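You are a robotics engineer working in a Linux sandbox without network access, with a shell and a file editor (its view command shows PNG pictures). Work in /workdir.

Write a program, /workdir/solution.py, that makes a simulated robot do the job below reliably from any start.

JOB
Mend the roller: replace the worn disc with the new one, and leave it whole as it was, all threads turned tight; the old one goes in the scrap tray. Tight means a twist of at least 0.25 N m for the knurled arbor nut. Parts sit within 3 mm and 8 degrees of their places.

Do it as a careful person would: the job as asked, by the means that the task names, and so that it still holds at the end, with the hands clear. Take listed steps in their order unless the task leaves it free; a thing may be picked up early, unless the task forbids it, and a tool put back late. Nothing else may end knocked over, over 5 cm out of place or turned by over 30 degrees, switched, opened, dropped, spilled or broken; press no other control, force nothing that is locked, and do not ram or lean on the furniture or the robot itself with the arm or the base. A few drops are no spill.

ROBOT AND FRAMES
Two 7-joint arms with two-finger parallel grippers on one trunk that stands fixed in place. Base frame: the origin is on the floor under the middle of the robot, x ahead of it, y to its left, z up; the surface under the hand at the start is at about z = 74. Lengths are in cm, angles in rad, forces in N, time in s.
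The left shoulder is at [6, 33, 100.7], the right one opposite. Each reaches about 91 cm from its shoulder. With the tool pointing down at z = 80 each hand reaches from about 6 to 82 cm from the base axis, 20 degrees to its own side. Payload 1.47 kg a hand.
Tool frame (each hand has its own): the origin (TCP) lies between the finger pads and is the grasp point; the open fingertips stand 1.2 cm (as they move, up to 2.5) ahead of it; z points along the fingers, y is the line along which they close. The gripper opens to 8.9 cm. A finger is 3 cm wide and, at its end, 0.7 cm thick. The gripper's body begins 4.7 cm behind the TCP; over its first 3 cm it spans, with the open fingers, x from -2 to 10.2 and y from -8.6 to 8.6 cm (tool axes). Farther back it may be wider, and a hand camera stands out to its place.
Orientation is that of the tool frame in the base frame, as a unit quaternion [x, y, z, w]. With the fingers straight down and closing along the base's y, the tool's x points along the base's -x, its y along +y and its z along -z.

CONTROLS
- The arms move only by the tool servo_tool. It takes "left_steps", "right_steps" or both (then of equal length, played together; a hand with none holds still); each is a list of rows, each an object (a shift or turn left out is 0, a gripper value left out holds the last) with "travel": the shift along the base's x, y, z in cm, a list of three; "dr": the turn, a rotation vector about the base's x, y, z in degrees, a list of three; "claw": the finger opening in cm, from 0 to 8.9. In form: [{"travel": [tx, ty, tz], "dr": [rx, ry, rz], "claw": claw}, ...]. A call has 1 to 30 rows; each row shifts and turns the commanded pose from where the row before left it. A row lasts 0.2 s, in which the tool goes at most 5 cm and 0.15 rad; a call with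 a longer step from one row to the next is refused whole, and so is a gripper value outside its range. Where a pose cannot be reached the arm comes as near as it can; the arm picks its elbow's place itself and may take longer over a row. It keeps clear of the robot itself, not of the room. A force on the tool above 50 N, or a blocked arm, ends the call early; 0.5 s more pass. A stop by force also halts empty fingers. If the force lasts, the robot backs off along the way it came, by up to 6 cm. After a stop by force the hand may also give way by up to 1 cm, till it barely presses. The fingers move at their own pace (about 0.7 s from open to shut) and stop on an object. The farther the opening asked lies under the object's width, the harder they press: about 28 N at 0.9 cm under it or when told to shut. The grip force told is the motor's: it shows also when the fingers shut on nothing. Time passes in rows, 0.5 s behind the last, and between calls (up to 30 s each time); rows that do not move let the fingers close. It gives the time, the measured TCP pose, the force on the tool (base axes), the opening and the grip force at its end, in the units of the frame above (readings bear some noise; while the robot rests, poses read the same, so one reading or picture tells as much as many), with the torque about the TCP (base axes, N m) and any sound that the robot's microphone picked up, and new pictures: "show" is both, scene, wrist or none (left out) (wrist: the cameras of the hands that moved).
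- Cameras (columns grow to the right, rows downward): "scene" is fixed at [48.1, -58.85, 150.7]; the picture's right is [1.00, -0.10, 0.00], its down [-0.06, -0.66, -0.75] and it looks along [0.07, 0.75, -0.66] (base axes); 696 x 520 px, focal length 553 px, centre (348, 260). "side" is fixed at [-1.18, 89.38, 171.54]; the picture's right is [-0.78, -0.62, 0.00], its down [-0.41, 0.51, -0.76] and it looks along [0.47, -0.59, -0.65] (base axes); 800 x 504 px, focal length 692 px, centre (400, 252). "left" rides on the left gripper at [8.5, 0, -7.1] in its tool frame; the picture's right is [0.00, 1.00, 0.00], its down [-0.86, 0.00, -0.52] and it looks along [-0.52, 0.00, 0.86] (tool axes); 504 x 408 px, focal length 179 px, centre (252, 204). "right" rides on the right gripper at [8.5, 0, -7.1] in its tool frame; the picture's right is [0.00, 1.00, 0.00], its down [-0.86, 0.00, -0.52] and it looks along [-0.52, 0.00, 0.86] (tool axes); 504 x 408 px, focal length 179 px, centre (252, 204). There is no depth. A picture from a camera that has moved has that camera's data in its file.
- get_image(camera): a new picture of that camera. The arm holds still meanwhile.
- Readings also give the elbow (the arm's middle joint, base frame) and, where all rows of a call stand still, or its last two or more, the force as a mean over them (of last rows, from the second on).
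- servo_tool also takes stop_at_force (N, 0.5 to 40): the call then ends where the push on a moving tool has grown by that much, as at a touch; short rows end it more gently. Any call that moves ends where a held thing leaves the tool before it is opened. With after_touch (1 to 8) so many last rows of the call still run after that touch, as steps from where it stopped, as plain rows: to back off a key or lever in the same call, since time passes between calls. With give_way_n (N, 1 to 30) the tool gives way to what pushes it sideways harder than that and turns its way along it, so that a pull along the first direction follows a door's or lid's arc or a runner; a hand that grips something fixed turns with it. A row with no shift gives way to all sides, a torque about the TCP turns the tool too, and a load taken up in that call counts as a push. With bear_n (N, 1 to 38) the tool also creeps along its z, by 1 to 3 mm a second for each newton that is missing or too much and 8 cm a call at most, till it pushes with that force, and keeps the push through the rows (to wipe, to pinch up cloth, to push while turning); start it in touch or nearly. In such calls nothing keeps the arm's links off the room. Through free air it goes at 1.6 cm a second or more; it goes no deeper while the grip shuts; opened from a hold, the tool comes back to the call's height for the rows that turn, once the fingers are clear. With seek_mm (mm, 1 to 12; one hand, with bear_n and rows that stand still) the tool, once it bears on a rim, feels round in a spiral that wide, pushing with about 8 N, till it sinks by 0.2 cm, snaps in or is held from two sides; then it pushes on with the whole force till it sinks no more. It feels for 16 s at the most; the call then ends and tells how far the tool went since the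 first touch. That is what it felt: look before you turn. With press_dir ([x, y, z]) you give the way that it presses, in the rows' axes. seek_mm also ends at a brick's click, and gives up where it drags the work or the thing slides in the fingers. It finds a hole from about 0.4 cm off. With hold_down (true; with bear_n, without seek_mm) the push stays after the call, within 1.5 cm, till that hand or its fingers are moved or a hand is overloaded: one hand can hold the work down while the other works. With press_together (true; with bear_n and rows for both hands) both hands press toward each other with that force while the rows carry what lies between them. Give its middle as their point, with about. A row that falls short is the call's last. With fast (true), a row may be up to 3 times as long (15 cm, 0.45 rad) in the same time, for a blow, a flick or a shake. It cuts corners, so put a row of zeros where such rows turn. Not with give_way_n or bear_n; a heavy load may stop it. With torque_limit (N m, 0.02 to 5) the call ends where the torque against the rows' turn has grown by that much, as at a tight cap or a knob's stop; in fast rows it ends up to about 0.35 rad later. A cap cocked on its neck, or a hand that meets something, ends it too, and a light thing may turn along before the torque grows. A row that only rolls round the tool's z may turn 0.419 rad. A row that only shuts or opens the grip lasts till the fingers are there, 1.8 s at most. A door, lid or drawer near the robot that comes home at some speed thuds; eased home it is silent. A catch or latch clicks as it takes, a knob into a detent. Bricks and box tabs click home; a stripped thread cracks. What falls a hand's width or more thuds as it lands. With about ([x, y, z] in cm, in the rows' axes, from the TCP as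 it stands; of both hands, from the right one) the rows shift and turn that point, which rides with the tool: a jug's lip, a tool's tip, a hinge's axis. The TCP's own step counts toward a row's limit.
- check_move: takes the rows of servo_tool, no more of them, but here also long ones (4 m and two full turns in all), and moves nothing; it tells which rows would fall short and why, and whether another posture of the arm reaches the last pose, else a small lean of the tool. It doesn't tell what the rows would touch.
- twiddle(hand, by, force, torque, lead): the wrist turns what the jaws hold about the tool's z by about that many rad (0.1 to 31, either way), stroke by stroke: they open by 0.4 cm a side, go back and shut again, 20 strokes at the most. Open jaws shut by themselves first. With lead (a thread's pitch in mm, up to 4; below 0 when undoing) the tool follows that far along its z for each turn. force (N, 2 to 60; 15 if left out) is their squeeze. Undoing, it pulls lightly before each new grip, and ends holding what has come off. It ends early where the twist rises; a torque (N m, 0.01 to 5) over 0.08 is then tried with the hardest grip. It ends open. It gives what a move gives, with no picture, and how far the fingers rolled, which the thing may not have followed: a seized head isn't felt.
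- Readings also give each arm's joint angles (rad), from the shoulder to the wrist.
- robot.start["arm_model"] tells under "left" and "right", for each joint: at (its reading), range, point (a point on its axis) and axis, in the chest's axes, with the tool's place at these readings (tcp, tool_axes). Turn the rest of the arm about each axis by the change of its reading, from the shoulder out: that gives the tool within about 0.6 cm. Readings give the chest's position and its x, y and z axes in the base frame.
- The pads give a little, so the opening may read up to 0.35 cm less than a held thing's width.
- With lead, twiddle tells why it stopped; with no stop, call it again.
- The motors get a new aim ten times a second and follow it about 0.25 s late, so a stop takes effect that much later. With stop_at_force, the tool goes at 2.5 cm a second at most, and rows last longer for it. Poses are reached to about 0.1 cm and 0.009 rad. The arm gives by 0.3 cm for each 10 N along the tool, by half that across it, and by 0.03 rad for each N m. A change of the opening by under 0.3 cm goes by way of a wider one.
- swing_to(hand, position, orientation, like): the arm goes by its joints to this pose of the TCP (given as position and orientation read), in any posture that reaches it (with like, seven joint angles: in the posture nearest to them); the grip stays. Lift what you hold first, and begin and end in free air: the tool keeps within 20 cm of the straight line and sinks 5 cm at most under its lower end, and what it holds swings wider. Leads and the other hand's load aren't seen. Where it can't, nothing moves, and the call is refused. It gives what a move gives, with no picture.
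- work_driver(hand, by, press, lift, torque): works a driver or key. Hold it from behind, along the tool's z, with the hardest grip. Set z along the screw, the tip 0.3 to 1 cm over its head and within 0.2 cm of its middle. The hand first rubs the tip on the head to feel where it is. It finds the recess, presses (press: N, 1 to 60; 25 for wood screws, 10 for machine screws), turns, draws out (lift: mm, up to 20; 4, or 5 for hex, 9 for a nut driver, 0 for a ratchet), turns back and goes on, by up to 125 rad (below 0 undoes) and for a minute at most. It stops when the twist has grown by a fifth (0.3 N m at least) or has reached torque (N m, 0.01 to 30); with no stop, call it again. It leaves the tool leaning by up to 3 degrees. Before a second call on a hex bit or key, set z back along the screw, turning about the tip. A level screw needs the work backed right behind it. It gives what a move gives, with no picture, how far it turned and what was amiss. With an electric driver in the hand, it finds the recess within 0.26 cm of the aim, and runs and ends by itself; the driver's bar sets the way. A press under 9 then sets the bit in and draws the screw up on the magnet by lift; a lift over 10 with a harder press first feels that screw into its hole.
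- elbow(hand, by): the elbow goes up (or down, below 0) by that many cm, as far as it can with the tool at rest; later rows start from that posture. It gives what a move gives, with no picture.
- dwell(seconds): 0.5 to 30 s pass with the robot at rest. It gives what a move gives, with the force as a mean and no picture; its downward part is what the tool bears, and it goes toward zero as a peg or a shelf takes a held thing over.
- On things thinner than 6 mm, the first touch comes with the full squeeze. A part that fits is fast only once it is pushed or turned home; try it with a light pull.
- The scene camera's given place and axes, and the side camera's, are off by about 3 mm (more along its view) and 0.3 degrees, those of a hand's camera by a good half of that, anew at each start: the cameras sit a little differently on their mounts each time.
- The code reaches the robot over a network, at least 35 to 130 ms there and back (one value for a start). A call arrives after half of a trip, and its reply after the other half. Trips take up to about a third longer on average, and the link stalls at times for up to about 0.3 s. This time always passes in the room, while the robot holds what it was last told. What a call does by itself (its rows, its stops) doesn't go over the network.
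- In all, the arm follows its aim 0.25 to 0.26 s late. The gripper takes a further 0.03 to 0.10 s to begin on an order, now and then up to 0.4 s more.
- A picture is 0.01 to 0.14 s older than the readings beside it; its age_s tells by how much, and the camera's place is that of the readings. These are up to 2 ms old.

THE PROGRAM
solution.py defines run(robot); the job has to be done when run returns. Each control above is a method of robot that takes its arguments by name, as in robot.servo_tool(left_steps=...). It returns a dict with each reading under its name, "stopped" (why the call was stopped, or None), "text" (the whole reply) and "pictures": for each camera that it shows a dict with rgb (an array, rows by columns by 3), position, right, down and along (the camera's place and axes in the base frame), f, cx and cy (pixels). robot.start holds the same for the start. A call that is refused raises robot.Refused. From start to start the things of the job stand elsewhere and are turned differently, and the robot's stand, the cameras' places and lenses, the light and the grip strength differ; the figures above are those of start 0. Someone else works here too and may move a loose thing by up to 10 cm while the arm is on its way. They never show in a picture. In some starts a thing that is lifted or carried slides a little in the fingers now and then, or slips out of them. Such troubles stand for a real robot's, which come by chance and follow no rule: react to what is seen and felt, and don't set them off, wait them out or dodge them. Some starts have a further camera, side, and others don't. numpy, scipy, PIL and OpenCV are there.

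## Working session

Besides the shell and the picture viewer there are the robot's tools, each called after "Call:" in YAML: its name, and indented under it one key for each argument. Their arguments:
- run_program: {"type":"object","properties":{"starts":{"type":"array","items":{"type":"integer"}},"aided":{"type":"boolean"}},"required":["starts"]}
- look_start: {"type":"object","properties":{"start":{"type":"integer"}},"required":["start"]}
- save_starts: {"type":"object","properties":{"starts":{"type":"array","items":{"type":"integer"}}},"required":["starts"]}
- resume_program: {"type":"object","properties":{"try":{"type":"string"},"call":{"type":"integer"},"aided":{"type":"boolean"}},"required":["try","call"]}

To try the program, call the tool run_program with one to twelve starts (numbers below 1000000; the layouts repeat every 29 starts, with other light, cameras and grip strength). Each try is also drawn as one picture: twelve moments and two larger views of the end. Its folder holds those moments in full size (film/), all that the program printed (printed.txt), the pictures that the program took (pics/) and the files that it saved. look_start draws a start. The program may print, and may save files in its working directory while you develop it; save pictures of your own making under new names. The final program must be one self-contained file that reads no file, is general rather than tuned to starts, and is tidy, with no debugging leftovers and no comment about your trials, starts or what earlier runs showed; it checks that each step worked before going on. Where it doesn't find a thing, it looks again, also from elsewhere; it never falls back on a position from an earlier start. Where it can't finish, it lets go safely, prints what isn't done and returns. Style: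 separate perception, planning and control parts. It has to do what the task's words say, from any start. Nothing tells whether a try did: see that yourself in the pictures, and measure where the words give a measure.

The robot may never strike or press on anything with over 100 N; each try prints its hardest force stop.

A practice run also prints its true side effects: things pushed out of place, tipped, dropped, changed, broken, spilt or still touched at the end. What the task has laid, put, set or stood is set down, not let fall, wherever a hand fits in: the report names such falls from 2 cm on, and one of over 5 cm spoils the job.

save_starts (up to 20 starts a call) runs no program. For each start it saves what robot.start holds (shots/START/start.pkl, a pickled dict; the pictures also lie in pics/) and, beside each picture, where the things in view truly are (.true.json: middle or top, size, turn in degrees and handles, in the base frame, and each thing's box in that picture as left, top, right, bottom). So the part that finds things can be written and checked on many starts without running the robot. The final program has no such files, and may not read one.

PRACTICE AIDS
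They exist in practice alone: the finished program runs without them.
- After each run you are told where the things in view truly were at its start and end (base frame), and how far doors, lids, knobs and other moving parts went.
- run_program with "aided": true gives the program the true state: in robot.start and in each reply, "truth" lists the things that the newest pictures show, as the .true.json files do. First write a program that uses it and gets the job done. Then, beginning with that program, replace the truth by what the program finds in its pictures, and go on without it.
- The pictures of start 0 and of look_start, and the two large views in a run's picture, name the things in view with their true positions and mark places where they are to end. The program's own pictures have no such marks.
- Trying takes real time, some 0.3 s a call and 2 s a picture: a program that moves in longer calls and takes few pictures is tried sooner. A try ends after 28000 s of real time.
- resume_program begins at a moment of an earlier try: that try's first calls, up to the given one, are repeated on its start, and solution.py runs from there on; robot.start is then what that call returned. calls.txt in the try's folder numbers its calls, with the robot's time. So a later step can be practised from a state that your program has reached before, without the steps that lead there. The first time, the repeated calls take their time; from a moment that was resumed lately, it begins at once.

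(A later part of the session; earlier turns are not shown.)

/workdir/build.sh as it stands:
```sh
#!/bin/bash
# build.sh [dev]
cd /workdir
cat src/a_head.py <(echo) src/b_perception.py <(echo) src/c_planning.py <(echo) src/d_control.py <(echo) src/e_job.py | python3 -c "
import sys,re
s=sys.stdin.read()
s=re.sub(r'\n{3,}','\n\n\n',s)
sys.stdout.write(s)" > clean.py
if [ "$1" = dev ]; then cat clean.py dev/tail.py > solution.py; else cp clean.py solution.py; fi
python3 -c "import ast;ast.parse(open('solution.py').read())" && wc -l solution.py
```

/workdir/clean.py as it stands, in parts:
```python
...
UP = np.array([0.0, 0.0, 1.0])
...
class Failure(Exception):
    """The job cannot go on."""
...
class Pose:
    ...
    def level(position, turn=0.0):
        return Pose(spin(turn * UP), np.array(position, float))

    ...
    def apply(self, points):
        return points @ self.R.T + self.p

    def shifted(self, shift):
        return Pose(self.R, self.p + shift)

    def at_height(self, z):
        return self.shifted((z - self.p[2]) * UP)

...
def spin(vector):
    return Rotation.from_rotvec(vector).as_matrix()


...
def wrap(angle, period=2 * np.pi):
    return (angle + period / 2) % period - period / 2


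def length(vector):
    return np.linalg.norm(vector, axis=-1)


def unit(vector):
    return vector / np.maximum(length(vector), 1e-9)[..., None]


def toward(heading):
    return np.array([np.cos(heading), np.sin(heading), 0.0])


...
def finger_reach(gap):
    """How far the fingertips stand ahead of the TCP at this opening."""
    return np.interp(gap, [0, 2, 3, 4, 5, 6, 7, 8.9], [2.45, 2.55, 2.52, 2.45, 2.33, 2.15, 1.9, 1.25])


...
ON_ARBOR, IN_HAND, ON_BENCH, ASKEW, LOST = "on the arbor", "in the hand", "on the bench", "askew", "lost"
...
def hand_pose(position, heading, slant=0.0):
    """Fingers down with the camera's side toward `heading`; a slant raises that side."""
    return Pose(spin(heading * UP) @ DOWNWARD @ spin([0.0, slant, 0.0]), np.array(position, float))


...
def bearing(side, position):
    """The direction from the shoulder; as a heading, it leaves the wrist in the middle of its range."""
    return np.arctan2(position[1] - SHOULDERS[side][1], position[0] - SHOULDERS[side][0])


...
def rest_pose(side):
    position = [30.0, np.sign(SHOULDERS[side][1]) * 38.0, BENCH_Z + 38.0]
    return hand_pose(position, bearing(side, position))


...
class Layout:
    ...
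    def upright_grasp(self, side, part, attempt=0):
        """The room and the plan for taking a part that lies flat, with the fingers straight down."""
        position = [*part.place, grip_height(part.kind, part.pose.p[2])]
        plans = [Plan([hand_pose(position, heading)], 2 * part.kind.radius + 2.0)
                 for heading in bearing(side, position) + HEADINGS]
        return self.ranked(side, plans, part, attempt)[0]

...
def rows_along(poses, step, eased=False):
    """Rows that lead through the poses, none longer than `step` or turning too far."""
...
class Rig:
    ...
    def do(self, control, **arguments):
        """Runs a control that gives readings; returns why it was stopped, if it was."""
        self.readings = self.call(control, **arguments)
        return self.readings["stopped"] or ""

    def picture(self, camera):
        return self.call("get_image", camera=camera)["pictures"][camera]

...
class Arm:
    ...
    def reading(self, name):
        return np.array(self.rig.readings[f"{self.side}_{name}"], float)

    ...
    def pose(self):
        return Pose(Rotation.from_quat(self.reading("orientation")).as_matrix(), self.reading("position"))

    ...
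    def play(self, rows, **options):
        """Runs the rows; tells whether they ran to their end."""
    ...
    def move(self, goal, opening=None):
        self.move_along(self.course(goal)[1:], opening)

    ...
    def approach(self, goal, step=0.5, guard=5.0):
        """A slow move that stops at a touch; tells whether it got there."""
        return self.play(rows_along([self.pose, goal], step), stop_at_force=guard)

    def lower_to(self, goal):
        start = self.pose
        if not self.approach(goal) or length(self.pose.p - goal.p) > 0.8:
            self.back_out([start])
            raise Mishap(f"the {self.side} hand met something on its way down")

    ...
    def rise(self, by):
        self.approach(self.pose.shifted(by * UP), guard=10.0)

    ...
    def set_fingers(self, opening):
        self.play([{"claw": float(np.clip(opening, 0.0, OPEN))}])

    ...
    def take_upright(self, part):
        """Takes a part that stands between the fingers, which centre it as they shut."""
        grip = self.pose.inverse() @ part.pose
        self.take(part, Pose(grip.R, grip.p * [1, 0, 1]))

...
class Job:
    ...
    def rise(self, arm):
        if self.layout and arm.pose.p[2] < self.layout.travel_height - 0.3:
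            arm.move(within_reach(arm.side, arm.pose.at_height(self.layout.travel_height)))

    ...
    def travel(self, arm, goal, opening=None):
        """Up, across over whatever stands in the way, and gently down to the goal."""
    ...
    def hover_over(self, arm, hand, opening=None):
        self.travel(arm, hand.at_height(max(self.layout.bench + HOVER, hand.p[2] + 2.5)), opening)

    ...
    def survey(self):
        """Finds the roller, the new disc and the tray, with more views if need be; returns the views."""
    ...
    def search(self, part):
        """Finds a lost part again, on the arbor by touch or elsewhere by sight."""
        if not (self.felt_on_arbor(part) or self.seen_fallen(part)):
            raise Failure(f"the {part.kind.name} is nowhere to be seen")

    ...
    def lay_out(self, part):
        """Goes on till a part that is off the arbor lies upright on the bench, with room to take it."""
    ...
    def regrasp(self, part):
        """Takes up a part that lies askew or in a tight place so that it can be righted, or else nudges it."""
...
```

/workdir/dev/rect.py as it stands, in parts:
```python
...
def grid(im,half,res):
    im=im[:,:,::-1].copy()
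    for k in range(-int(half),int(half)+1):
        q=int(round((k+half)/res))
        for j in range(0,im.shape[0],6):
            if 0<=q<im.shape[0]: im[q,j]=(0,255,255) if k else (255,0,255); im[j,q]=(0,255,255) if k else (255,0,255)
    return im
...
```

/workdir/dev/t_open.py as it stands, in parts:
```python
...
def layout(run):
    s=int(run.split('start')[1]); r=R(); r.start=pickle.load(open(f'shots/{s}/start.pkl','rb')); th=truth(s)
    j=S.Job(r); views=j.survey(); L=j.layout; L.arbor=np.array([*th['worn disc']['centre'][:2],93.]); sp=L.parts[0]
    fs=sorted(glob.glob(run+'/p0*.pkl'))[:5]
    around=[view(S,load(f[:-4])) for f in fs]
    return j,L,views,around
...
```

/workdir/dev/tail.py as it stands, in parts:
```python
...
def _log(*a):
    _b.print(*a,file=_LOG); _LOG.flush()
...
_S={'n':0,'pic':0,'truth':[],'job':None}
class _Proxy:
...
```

```bash
cd /workdir && cat src/e_job.py
```

```text
# --------------------------------------------------------------------------------- the job

TIGHT = 0.5             # N m, twice what is asked
SURE = 1.5              # the support at which a close sighting needs no second opinion
FEELER_GAP = 2.8        # the fingertips pass the hexagon and land on a part's face


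class Job:
    def __init__(self, robot):
        self.rig = Rig(robot)
        self.arms = {side: Arm(self.rig, side) for side in SHOULDERS}
        self.layout = self.worker = None
        self.attempt = 0
        self.undone = ["the worn disc is not in the tray", "the new disc is not fitted"]

    def run(self):
        views = self.persist(self.survey)
        self.persist(self.measure_arbor, views)
        spare, = self.layout.parts
        self.undone.append("the roller is not whole and tight")
        waiting, worn = self.take_apart()
        self.persist(self.scrap, worn)
        self.undone.pop(0)
        spare.seat = worn.seat
        worn.seat = None
        self.persist(self.put_on, spare)
        self.undone.pop(0)
        for part in reversed(waiting):
            self.persist(self.put_on, part)
        self.undone.pop(0)

    def persist(self, step, *arguments):
        """Runs a step, which goes on from wherever things are, again after each mishap."""
        for self.attempt in range(10):
            try:
                return step(*arguments)
            except Mishap as mishap:
                print(f"Trying again: {mishap}.")
        raise Failure(f"the step '{step.__name__.replace('_', ' ')}' failed again and again")

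    def leave(self):
        """Sets down what a hand still holds and takes both hands clear."""
        for arm in self.arms.values():
            if arm.load:
                self.persist(self.unload, arm)
        for arm in self.arms.values():
            self.persist(self.rest, arm)

    # Moving about

    def rise(self, arm):
        if self.layout and arm.pose.p[2] < self.layout.travel_height - 0.3:
            arm.move(within_reach(arm.side, arm.pose.at_height(self.layout.travel_height)))

    def rest(self, arm):
        if length(arm.pose.p - rest_pose(arm.side).p) > 2.0:
            self.rise(arm)
            arm.move(rest_pose(arm.side))

    def make_way(self, arm):
        for other in self.arms.values():
            if other is not arm:
                self.rest(other)

    def travel(self, arm, goal, opening=None):
        """Up, across over whatever stands in the way, and gently down to the goal."""
        self.make_way(arm)
        course = self.layout.low_course(arm.side, arm.course(goal), arm.hull(opening))
        if course[0].p[2] > arm.pose.p[2] + 0.3:
            arm.move(course[0])
        arm.move_along(course[1:], opening)
        if goal.p[2] < course[-1].p[2] - 0.1:
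            arm.lower_to(within_reach(arm.side, goal))

    def hover_over(self, arm, hand, opening=None):
        self.travel(arm, hand.at_height(max(self.layout.bench + HOVER, hand.p[2] + 2.5)), opening)

    def go_to_arbor(self, z, opening):
        """Brings the empty working hand onto the arbor's axis, at this height."""
        arm, goal = self.worker, self.layout.arbor_hand(z)
        if length(arm.pose.p[:2] - goal.p[:2]) > 0.5:
            self.travel(arm, goal.at_height(self.layout.travel_height), opening)
        if z > arm.pose.p[2]:
            arm.rise(z - arm.pose.p[2])
        if abs(wrap(goal.turn - arm.pose.turn)) > 0.1:
            arm.move(goal.at_height(arm.pose.p[2]))
        if abs(arm.gap - opening) > 0.3:
            arm.set_fingers(opening)
        if length(arm.pose.p - goal.p) > 0.2:
            arm.lower_to(goal)

    # Finding things

    def survey(self):
        """Finds the roller, the new disc and the tray, with more views if need be; returns the views."""
        pictures = self.rig.robot.start["pictures"]
        views = self.rig.fixed_views(pictures) + [arm.view(pictures[side]) for side, arm in self.arms.items()]
        grid, vantages = BenchMap(BENCH_Z), survey_poses()
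        while True:
            roller, tray = find_roller(grid, views), find_tray(grid, views)
            spare = None if roller is None else find_spare(grid, views, roller)
            if spare is not None and tray is not None:
                break
            side, pose = next(vantages, (None, None))
            if side is None:
                raise Failure("the roller, the new disc and the tray are not all to be seen")
            for arm in self.arms.values():
                self.rest(arm)
            self.arms[side].move(pose)
            views += [self.arms[side].look()] + self.rig.fixed_views()
        spare = Part(DISC, Pose.level([*spare, BENCH_Z + DISC.height]), ON_BENCH)
        self.layout = Layout(np.array([*roller, BENCH_Z + ARBOR_HEIGHT]), tray, [spare])
        self.layout.map_bench(views)
        self.worker = self.arms[self.layout.nearest_side(roller)]
        return views

    def measure_arbor(self, views):
        """Feels the nut's height, then views the nut from all round to learn its place and the camera's."""
        arm, layout = self.worker, self.layout
        self.travel(arm, layout.arbor_hand(layout.travel_height, (0.0, 1.4, -1.4)[self.attempt % 3]), OPEN)
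        seen = find_part(arm.look(), NUT, Pose.level(layout.arbor), 4.5, height_sd=0.6)
        if seen is None:
            raise Mishap("the nut is not to be seen")
        layout.arbor = seen.pose.p
        top = self.feel_top(layout.arbor[2] + 0.5, 2.0)
        if top is None:
            raise Mishap("the nut is not to be felt")
        layout.arbor = np.append(layout.arbor[:2], top)
        self.go_to_arbor(top + 3.0, OPEN)
        around = []
        for pose in layout.calibration_poses(self.attempt):
            arm.move(pose)
            around.append(arm.look())
        found = calibrate(around, layout.arbor)
        if found is None:
            raise Mishap("the views of the nut do not agree")
        arm.eye, layout.arbor = found
        layout.note_axis(Pose.level(layout.arbor))
        layout.map_bench(views + around)

    def feel_top(self, expected, beyond):
        """The height of the uppermost face on the arbor, by touch; None if it is lower than `beyond` allows."""
        arm, reach = self.worker, finger_reach(FEELER_GAP)
        start = max(expected + reach + 0.8, min(arm.pose.p[2], self.layout.travel_height))
        if length(arm.pose.p[:2] - self.layout.arbor[:2]) > 0.5:
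            start = self.layout.travel_height
        self.go_to_arbor(start, FEELER_GAP)
        if not arm.feel_down(self.layout.arbor_hand(expected + reach), beyond):
            return None
        top = arm.pose.p[2] - reach
        arm.rise(0.6)
        return top

    def sight(self, view, part, reach):
        """Looks for a part that lies flat on the bench or in the tray, and notes its pose; tells whether it is seen."""
        layout = self.layout
        for floor in (layout.bench, layout.tray.p[2]):
            plane = Pose.level([*part.place, floor + part.kind.height])
            seen = find_part(view, part.kind, plane, reach, allowed=layout.grid.test(layout.unclaimed(part)))
            if seen and (floor > layout.bench) == layout.over_tray(seen.pose.p[:2]):
                part.pose, part.where = seen.pose, ON_BENCH
                return True
        return False

    def search(self, part):
        """Finds a lost part again, on the arbor by touch or elsewhere by sight."""
        if not (self.felt_on_arbor(part) or self.seen_fallen(part)):
            raise Failure(f"the {part.kind.name} is nowhere to be seen")

    def seen_fallen(self, part):
        """Looks round from above, and closely at what may be the part; the longer it takes, the less must show."""
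        inspected, best = [], Sighting(part.pose, -np.inf)
        for count, (side, vantage) in enumerate(self.layout.vantages(part)):
            with suppress(Mishap):
                leads = self.look_round(self.arms[side], vantage, part)
                while leads and best.support < SURE and len(inspected) < 3 + 2 * count:
                    xy = leads.pop(0)
                    if all(length(xy - other) > 2.0 for other in inspected):
                        inspected.append(xy)
                        best = max([best] + self.inspect(part, xy), key=lambda seen: seen.support)
                        if best.support > 0.0:
                            leads.insert(0, part.kind.middle(best.pose)[:2])
            if best.support > max(SURE - 0.4 * count, 0.6):
                break
        if best.support > 0.0:
            self.layout.note_fallen(part, best.pose)
        return best.support > 0.0

    def look_round(self, arm, vantage, part):
        layout = self.layout
        self.travel(arm, vantage, OPEN)
        possible = layout.unclaimed(part) & (layout.open_map > 0.5)
        return layout.leads(part, spot_fallen(layout.grid, arm.look(), part.kind, possible, layout.nooks))

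    def inspect(self, part, xy):
        """Sightings of the part in close views of this place from three sides."""
        layout, views = self.layout, []
        arm = self.arms[layout.side_for(xy)]
        for pose in layout.close_poses(arm.side, xy, part.kind):
            self.travel(arm, pose, OPEN)
            views.append(arm.look())
        allowed = layout.grid.test(layout.unclaimed(part))
        found = find_fallen(views, part.kind, np.append(xy, layout.bench), 3.0, allowed)
        return [Sighting(seen.pose, layout.credence(part, seen)) for seen in found
                if allowed(part.kind.middle(seen.pose)[None, :2]).all()]

    def felt_on_arbor(self, part):
        self.rise(self.worker)
        top = None if part.seat is None else self.feel_top(part.seat, 0.55)
        if top is not None:
            part.pose, part.where = Pose.level([*self.layout.arbor[:2], top]), ON_ARBOR
        return top is not None

    # Taking apart

    def take_apart(self):
        """Clears the arbor down to the worn disc; returns the parts that wait on the bench, and that disc."""
        waiting, top = [], self.layout.arbor[2]
        for kind in (NUT, FLANGE, DISC, SPACER, DISC):
            part = Part(kind, Pose.level([*self.layout.arbor[:2], top]), ON_ARBOR, seat=top)
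            self.layout.parts.append(part)
            if kind is DISC and self.persist(self.is_worn, part):
                part.kind = WORN
                return waiting, part
            self.persist(self.set_aside, part)
            waiting.append(part)
            top -= kind.height
        raise Failure("no worn disc is within reach of the fingers")

    def is_worn(self, part):
        self.go_to_arbor(part.seat + 4.5, part.kind.opening)
        return has_red_hub(self.worker.look(), part.pose)

    def set_aside(self, part):
        self.lay_out(part)
        if part.where == ON_ARBOR:
            self.take_off(part)
            self.lay_out(part)

    def grip_on_arbor(self, part):
        height = grip_height(part.kind, part.pose.p[2])
        self.go_to_arbor(height, part.kind.opening)
        self.worker.settle(self.layout.arbor_hand(height))
        self.worker.take_upright(part)

    def take_off(self, part):
        """Draws the uppermost part off the arbor, and learns from it how the arbor stands."""
        arm, layout, kind = self.worker, self.layout, part.kind
        if kind is NUT:
            self.unscrew(part)
        else:
            self.grip_on_arbor(part)
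        gripped, nominal = arm.pose, arm.grip
        if not arm.slide(layout.arbor[2] + 0.4 + kind.height - (gripped @ nominal).p[2]):
            arm.slide(gripped.p[2] - arm.pose.p[2])
            arm.release(LOST)
            raise Mishap(f"the {kind.name} sticks on the arbor")
        view = arm.look()
        firm = find_part(view, kind, view.tool @ nominal, 0.6, coloured=False)
        if firm and length(firm.pose.p - (view.tool @ nominal).p) < 0.2:
            arm.grip = view.tool.inverse() @ firm.pose
        held = find_held(view, kind, arm.grip)
        if held is None:
            return
        if kind.hexagonal and part.is_seated and (view.tool @ held).tilt < 0.05:
            layout.hexagon_turns.append((gripped @ held).turn)
            if length(held.p - nominal.p) < 0.2:
                layout.note_axis(gripped @ held)
        arm.grip = held

    def unscrew(self, nut):
        """Turns the nut out till a light pull lifts it; ends holding it."""
        arm = self.worker
        for _ in range(5):
            thread_left = nut.seat + THREAD_START - nut.pose.p[2]
            if thread_left < 0.2:
                self.grip_on_arbor(nut)
                if arm.approach(arm.pose.shifted(0.6 * UP), step=0.1, guard=8.0):
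                    return
                arm.release(ON_ARBOR)
            self.go_to_arbor(grip_height(NUT, nut.pose.p[2] + 0.1), NUT.opening)
            grip = arm.pose.inverse() @ nut.pose
            arm.twiddle(max(thread_left, 0.0) + 0.25, torque=1.5)
            if arm.gap < 2 * NUT.radius + 0.3:
                nut.pose = arm.pose @ grip
                arm.take_upright(nut)
                return
            self.feel_nut(nut)
        raise Failure("the nut does not come off")

    def feel_nut(self, nut):
        tips = self.worker.pose.p[2] - finger_reach(2 * NUT.radius)
        top = self.feel_top(tips + NUT.grip_depth, 1.3)
        if top is None:
            nut.where = LOST
            raise Mishap("the nut is not on the stud")
        nut.pose = nut.pose.at_height(top)

    # On the bench

    def lay_out(self, part):
        """Goes on till a part that is off the arbor lies upright on the bench, with room to take it."""
        for _ in range(15):
            if part.where == LOST:
                self.search(part)
            elif part.where == ASKEW:
                self.regrasp(part)
            elif part.where == IN_HAND:
                self.unload(next(arm for arm in self.arms.values() if arm.load is part))
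            else:
                return
        raise Mishap(f"the {part.kind.name} does not come to lie upright")

    def regrasp(self, part):
        """Takes up a part that lies askew or in a tight place so that it can be righted, or else nudges it."""
        layout = self.layout
        arms = sorted(self.arms.values(), key=lambda arm: arm.side != layout.side_for(part.place))
        for planner, arm in product((layout.regrasps, layout.nudges), arms):
            self.make_way(arm)
            plan = arm.first_feasible(planner(arm.side, part, self.attempt)[:30])
            if plan:
                try:
                    self.hover_over(arm, plan.path[0], plan.opening)
                finally:
                    part.where = LOST
                arm.follow(plan.path)
                if plan.grip:
                    arm.take(part, plan.grip)
                arm.approach(arm.pose.shifted(-3.5 * arm.pose.R[:, 2]), guard=10.0)
                return
        part.where = LOST
        part.missed.append(part.place)
        raise Mishap(f"no hand gets at the {part.kind.name}")

    def pick(self, arm, part):
        """Takes a part from the bench, and looks at it again at each stage of the way down."""
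        kind = part.kind
        _, plan = self.layout.upright_grasp(arm.side, part, self.attempt)
        hand, = plan.path
        self.hover_over(arm, hand, plan.opening)
        for above, tolerance in ((kind.grip_depth + 1.0, 2.0), (0.0, 0.8), (None, 0.5)):
            expected, view, part.where = part.pose.p, arm.look(), LOST
            if not (self.sight(view, part, 2.5) or self.sight(view, part, 13.0)):
                raise Mishap(f"the {kind.name} is not where it was")
            if length(part.pose.p - expected) > tolerance:
                raise Mishap(f"the {kind.name} has been moved")
            hand = Pose(hand.R, np.append(part.place, grip_height(kind, part.pose.p[2])))
            if above is not None:
                part.where = LOST
                arm.lower_to(hand.shifted(above * UP))
        arm.settle(hand)
        arm.take_upright(part)
        view = arm.look()
        seen = find_part(view, kind, Pose.level(part.pose.p), 1.0, coloured=False)
        if seen:
            arm.grip = view.tool.inverse() @ seen.pose

    def put_down(self, arm, spot):
        """Sets the held part on a level floor, and lets go only once that bears it."""
        part, layout = arm.load, self.layout
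        plans = layout.set_downs(arm.side, part, arm.grip, spot)
        touch, = (arm.first_feasible(plans[:8]) or plans[0]).path
        leeway = 2.5 if isinstance(arm.grip, Wedge) else 0.9
        self.hover_over(arm, touch)
        if not arm.feel_down(touch, leeway):
            raise Mishap(f"nothing bears the {part.kind.name}")
        if arm.pose.p[2] > touch.p[2] + leeway:
            layout.blocked.append(spot[:2])
            raise Mishap(f"something is in the way under the {part.kind.name}")
        arm.release(LOST)
        if part.pose.tilt < 0.1:
            part.pose, part.where = Pose.level([*part.place, spot[2] + part.kind.height], part.pose.turn), ON_BENCH
        arm.rise(part.kind.grip_depth + 0.7)

    def unload(self, arm, taker=None):
        """Sets the held part down nearby, where the arm that is to take it next reaches it too."""
        sides = (arm.side, (taker or self.worker).side)
        self.put_down(arm, self.layout.free_spot(sides, arm.load, arm.pose.p[:2]))

    def fetch(self, arm, part):
        """Brings a loose part into this hand, by way of the other hand and the bench if need be."""
        other, = [other for other in self.arms.values() if other is not arm]
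        if part.where == ON_BENCH and not self.layout.reaches(arm.side, part.place):
            if not self.layout.reaches(other.side, part.place):
                part.where = LOST
                raise Mishap(f"the {part.kind.name} lies out of reach")
            self.pick(other, part)
        if other.load is part:
            self.unload(other, arm)
        if arm.load is not part:
            self.pick(arm, part)

    def look_at_tray(self, arm):
        view = replace(arm.look(), load_radius=arm.load.kind.extent + 0.4 if arm.load else 0.0)
        grid = self.layout.grid
        tray = find_tray(grid, [view]) or find_tray(grid, [view] + self.rig.fixed_views())
        if tray is None:
            raise Mishap("the tray is not to be seen")
        self.layout.tray = tray
        return view

    def scrap(self, worn):
        layout = self.layout
        if worn.where == LOST:
            self.search(worn)
        if worn.where == ASKEW and layout.in_tray(worn):
            return
        self.lay_out(worn)
        if worn.where == ON_ARBOR:
            self.take_off(worn)
        arm = self.worker
        if layout.tray_spot(arm.side) is None:
            arm = self.arms[layout.nearest_side(layout.tray.p)]
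        self.fetch(arm, worn)
        for height in (HOVER + 7.0, HOVER):
            over, = layout.set_downs(arm.side, worn, arm.grip, layout.tray.p)[0].path
            self.travel(arm, over.at_height(layout.bench + height))
            self.look_at_tray(arm)
        spot = layout.tray_spot(arm.side)
        if spot is None:
            raise Mishap("the tray is out of this hand's reach")
        self.put_down(arm, spot)
        arm.move(within_reach(arm.side, arm.pose.at_height(layout.bench + HOVER + 3.0)), OPEN)
        if not self.sight(self.look_at_tray(arm), worn, 4.0):
            self.search(worn)
        if not layout.in_tray(worn):
            raise Mishap("the worn disc is not seen in the tray")

    # Putting together

    def put_on(self, part):
        """Fits a part; one that is found on the arbor after a mishap is drawn off and fitted anew."""
        self.lay_out(part)
        if part.where == ON_ARBOR:
            self.take_off(part)
        else:
            self.fetch(self.worker, part)
        self.thread_on(part)
        if not part.is_seated:
            raise Mishap(f"the {part.kind.name} is not down on its seat")
        if part.kind is NUT:
            self.tighten(part)

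    def thread_on(self, part):
        """Leads the held part over the stud and down the arbor, lets go, and feels how high it stands."""
        arm, layout, kind = self.worker, self.layout, part.kind
        rest = part.seat + (0.0 if kind.hexagonal else THREAD_START)
        over_stud = layout.arbor[2] + kind.height + 0.5
        self.travel(arm, layout.threading_hand(kind, arm.grip, over_stud + 2.0, 0.0))
        for twist, shift in ((0.0, 0.0), (0.0, 0.0), (0.035, 0.0), (-0.035, 0.0), (0.0, 0.15), (0.0, -0.15)):
            self.check_grip(arm)
            if self.enter(part, rest, twist, shift):
                break
            arm.slide(over_stud - arm.load_pose.p[2])
        else:
            raise Mishap(f"the {kind.name} does not go onto the arbor")
        arm.approach(arm.pose.shifted((rest - 0.5 - arm.load_pose.p[2]) * UP), step=0.1, guard=6.0)
        arm.release(LOST)
        top = self.feel_top(max(part.pose.p[2], rest), max(part.pose.p[2] - rest, 0.0) + 0.55)
        if top is None:
            raise Mishap(f"the {kind.name} is not felt on the arbor")
        part.pose, part.where = Pose.level([*layout.arbor[:2], top]), ON_ARBOR

    @staticmethod
    def check_grip(arm):
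        held = find_held(arm.look(), arm.load.kind, arm.grip)
        if held is None or (arm.pose @ held).tilt > 0.2 or held.p[2] > finger_reach(arm.gap) - 0.3:
            raise Mishap(f"the {arm.load.kind.name} does not sit well in the fingers")
        arm.grip = held

    def enter(self, part, rest, twist, shift):
        """Lowers the held part onto the arbor to just over the height `rest`; tells whether it got there."""
        arm, layout, kind = self.worker, self.layout, part.kind
        mouth = layout.arbor[2] + kind.height - (STUD_LENGTH if kind.hexagonal else 0.0)

        def hand(top):
            return layout.threading_hand(kind, arm.grip, top, twist) @ Pose.level([shift, 0.0, 0.0])

        if not arm.approach(hand(mouth + 1.0), step=0.3, guard=4.0):
            return False
        if not arm.approach(hand(mouth + 0.2), step=0.1, guard=4.0):
            return False
        if arm.slide(max(mouth - 1.2, rest + 0.2) - arm.load_pose.p[2], step=0.08):
            arm.slide(min(rest + 0.4 - arm.load_pose.p[2], 0.0))
        return arm.load_pose.p[2] < rest + 0.55

    def tighten(self, nut):
        arm = self.worker
        for _ in range(4):
            self.go_to_arbor(grip_height(NUT, nut.pose.p[2] + 0.25), NUT.opening)
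            tight = arm.twiddle(nut.seat - 0.35 - nut.pose.p[2], torque=TIGHT)
            self.feel_nut(nut)
            if tight and nut.pose.p[2] < nut.seat + 0.15:
                return
            if tight:
                self.take_off(nut)
                raise Mishap("the nut bound before it was down")
        raise Failure("the nut does not get tight")


def run(robot):
    job = Job(robot)
    try:
        job.run()
    except Failure as failure:
        print(f"Stopped: {failure}. Not done: {'; '.join(job.undone)}.")
    try:
        job.leave()
    except Failure as failure:
        print(f"The hands could not be cleared: {failure}.")
    if not job.undone:
        print("The roller is mended and tight, and the worn disc is in the tray.")
```

```bash
cd /workdir && cat > exp/flip6.py <<'EOF'

def disc(job, must=False):
    for cam in ('scene','left','right'):
        job.rig.picture(cam)
        o=[t for t in _S['truth'] if t['name']=='disc' and length(np.array(t['centre'][:2])-job.layout.arbor[:2])>2]
        if o:
            _S['disc']=o[0]; return o[0]
    if must:
        A=job.worker; A.move(A.pose.at_height(100.)); A.move(rest_pose(A.side)); return disc(job)
    return dict(_S['disc'],tilt=-1)
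SPOT=np.array([48.,48.,74.])
def invert(job,part,A,spot,rng):
    lay=job.layout
    for k in range(25):
        t=disc(job,True)
        if t['tilt']>170: return t
        if t['centre'][2]<70: raise Failure('floor')
        try:
            if t['tilt']>10:
                part.pose=Pose.level(np.array(t['centre'])+[0,0,1.1]); part.where=LOST
                job.search(part)
                if part.pose.tilt>1.2:   # push it over, hub first
                    way=unit(part.pose.R[:,2]*[1,1,0]); top=np.append(part.place,lay.bench+8+2.45)
                    h=bearing(A.side,top)
                    job.travel(A,hand_pose(top-4*way+3*UP,h),0.); A.approach(hand_pose(top-4*way,h)); A.approach(hand_pose(top+3*way,h)); A.rise(4.)
                else: job.regrasp(part); job.lay_out(part)
                continue
            part.pose=Pose.level(np.array(t['centre'])+[0,0,1.1]); part.where=ON_BENCH
            hand,=lay.upright_grasp(A.side,part)[1].path
            job.hover_over(A,hand,6.); A.lower_to(hand); A.take_upright(part)
            az=bearing(A.side,spot)-1.7
            job.travel(A, hand_pose([*spot[:2],99],az))
        except Mishap as e:
            _log('   ## mishap',e); continue
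        A.load=None; part.where=LOST
        ang=rng.uniform(1.65,2.3); z=rng.uniform(86,92)+(ang-1.65)*8
        top=A.pose; R=spin(ang*np.cross(-UP,toward(az)))@top.R
        A.play(rows_along([top,Pose(R,np.array([*spot[:2],z]))],3.0)); A.set_fingers(8.9)
        A.play(rows_along([A.pose,top],3.0)); t=disc(job); _log('   ## dropped ang %.2f z %.1f'%(ang,z),t['centre'],t['tilt'])
    raise Failure('no invert')
def setup(robot):
    job = Job(robot); job.survey(); lay = job.layout
    lay.open_map=np.full(lay.grid.xy.shape[:2],20.)
    lay.arbor[2]=92.96
    return job,lay,lay.parts[0],job.worker

def trial(job,A,name,slant,low,push,ask,rng):
    t=invert(job,job.layout.parts[0],A,SPOT,rng)
    bench=job.layout.bench; c=np.array([*t['centre'][:2],bench]); side=1 if slant>=0 else -1
    b=bearing(A.side,c); opts=[b+w*rng.uniform(1.0,2.0) for w in (1,-1)]
    heading=max(opts,key=lambda a:side*toward(a)@(SPOT-c)) if length(SPOT-c)>5 or 'h' not in _S.get('last',{}) else b+np.sign(wrap(_S['last']['h']-b))*rng.uniform(1.0,2.0)
    _S['last']={'h':heading}
    h=toward(heading)*side; err=rng.uniform(-.25,.25); c0=c; c=c+err*np.cross(UP,h)
    hand=hand_pose(np.zeros(3),heading,slant)
    blade=hand.apply(np.array([[x,0,z] for x in np.linspace(-1.5,1.5,31) for z in np.linspace(-2,finger_reach(8.9),40)]))
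    lift=low-blade[:,2].min(); blade[:,2]+=lift
    lead=(blade[(blade[:,2]>1.0)&(blade[:,2]<2.2)]@h).max()
    H=lambda o:hand.shifted(c+lift*UP-(o+lead)*h)
    top=H(4.2).at_height(86)
    A.move(A.pose.at_height(max(A.pose.p[2],84)))
    if abs(wrap(top.turn-A.pose.turn))>1.2:
        A.move(hand_pose(A.pose.p,A.pose.turn)); A.move(hand_pose(top.p,heading))
    A.move(top,8.9); A.move(H(4.2).shifted(1.5*UP))
    A.approach(H(4.2),step=0.2); ok=A.approach(H(2.28-push),step=0.15,guard=6.); F=A.reading('force'); z=A.pose.p[2]-bench-lift
    t1=disc(job); m=np.array([*t1['centre'][:2],bench])-c0
    rel=np.array([*t1['centre'][:2],bench])-A.pose.p; g0=A.gap
    A.set_fingers(ask); A.rig.do('dwell',seconds=0.5); g1=A.gap; gf=float(A.reading('gripper_force')); F1=A.reading('force'); g2=tilt=None
    t2=disc(job); m2=np.array(t2['centre'])-t1['centre']
    if g1>ask+0.25:
        p=A.pose; A.approach(p.shifted(7*UP),guard=10.); A.rig.do('dwell',seconds=3); g2=A.gap; t3=disc(job); tilt=(t3['tilt'],t3['centre'][2])
        A.approach(p.shifted(2.5*UP)); A.approach(p,step=0.15,guard=4.)
    A.set_fingers(8.9); A.approach(A.pose.shifted(-1.5*h+2*UP))
    _log('   ## %s slant %.2f low %.2f push %.1f err %.2f yaw %3.0f | ok %d moved %.2f %.2f tilt %d dz %.2f Fz %.1f off %.2f lat %.2f g0 %.2f | gap %.2f f %.0f Fz %.1f shot %.2f %.2f tilt %d | lifted %s %s'%(name,slant,low,push,err,(t1['yaw']-np.degrees(heading))%60,ok,m@h,m@np.cross(UP,h),t1['tilt'],z,F[2],rel@h-lead,rel@np.cross(UP,h),g0,g1,gf,F1[2],m2@h,m2[2],t2['tilt'],g2,tilt))
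VARIANTS=[('A',.9,.2,1.,7.35),('C',.62,.3,1.2,7.35),('c',.62,.3,1.2,8.3),('D',.37,.5,1.2,7.35),('E',0.,.4,1.2,7.35),('e',0.,.4,1.2,8.3),('H',-.37,.4,1.2,7.35),('I',-.6,.3,1.2,7.35)]
def _exp(robot):
    job,lay,part,A=setup(robot)
    rng=np.random.default_rng(int(robot.start['pictures']['scene']['rgb'].sum()))
    for k in range(3):
        for v in VARIANTS:
            try: trial(job,A,*v,rng)
            except Mishap as e: _log('   ## MISHAP',e)
def run(robot):
    _S['truth']=robot.start.get('truth')
    try: _exp(_Proxy(robot))
    except Exception: _log(_tb.format_exc())
EOF
./build.sh && cat clean.py dev/tail.py exp/flip6.py > solution.py && python3 -c "import ast;ast.parse(open('solution.py').read())"
```

```text
1965 solution.py
```

Call:
run_program:
  starts: [0,29,58,87]
  aided: true

```text
start 0: the program ran to its end; ended at 581 s after 453 calls; force stops 0; side effects: none; picture: runs/038_start0/film.png
truly, at the start (base frame, cm): disc middle [61.5, 13.0, 79.3], turned -90.0 degrees; disc middle [61.5, 13.0, 82.5], turned -90.0 degrees; disc middle [50.7, 36.3, 75.1], turned 177.0 degrees; disc middle [61.5, 13.0, 88.9], turned -90.0 degrees; roller flange middle [61.5, 13.0, 90.5], turned -90.0 degrees; knurled arbor nut middle [61.5, 13.0, 92.0], turned -90.0 degrees; worn disc middle [61.5, 13.0, 85.7], turned -90.0 degrees; scrap top [57.7, -12.0, 74.4], turned -86.0 degrees; scrap tray middle [57.7, -12.0, 75.7], turned -86.0 degrees
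truly, at the end (base frame, cm):

start 29: the program ran to its end; ended at 780 s after 575 calls; force stops 0; side effects: br disc was dropped, not set down; picture: runs/038_start29/film.png
truly, at the start (base frame, cm): disc middle [61.5, 13.0, 79.3], turned -90.0 degrees; disc middle [61.5, 13.0, 82.5], turned -90.0 degrees; disc middle [50.7, 36.3, 75.1], turned 177.0 degrees; disc middle [61.5, 13.0, 88.9], turned -90.0 degrees; roller flange middle [61.5, 13.0, 90.5], turned -90.0 degrees; knurled arbor nut middle [61.5, 13.0, 92.0], turned -90.0 degrees; worn disc middle [61.5, 13.0, 85.7], turned -90.0 degrees; scrap top [57.7, -12.0, 74.4], turned -86.0 degrees
truly, at the end (base frame, cm):

start 58: the program ran to its end; ended at 895 s after 635 calls; force stops 0; side effects: br disc was dropped, not set down; picture: runs/038_start58/film.png
truly, at the start (base frame, cm): disc middle [61.5, 13.0, 79.3], turned -90.0 degrees; disc middle [61.5, 13.0, 82.5], turned -90.0 degrees; disc middle [50.7, 36.3, 75.1], turned 177.0 degrees; disc middle [61.5, 13.0, 88.9], turned -90.0 degrees; roller flange middle [61.5, 13.0, 90.5], turned -90.0 degrees; knurled arbor nut middle [61.5, 13.0, 92.0], turned -90.0 degrees; worn disc middle [61.5, 13.0, 85.7], turned -90.0 degrees; scrap top [57.7, -12.0, 74.4], turned -86.0 degrees; scrap tray middle [57.7, -12.0, 75.7], turned -86.0 degrees
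truly, at the end (base frame, cm):

start 87: the program ran to its end; ended at 1193 s after 763 calls; force stops 0; side effects: br disc was dropped, not set down; picture: runs/038_start87/film.png
truly, at the start (base frame, cm): disc middle [61.5, 13.0, 79.3], turned -90.0 degrees; disc middle [61.5, 13.0, 82.5], turned -90.0 degrees; disc middle [50.7, 36.3, 75.1], turned 177.0 degrees; disc middle [61.5, 13.0, 88.9], turned -90.0 degrees; roller flange middle [61.5, 13.0, 90.5], turned -90.0 degrees; knurled arbor nut middle [61.5, 13.0, 92.0], turned -90.0 degrees; worn disc middle [61.5, 13.0, 85.7], turned -90.0 degrees; scrap top [57.7, -12.0, 74.4], turned -86.0 degrees
truly, at the end (base frame, cm):
```

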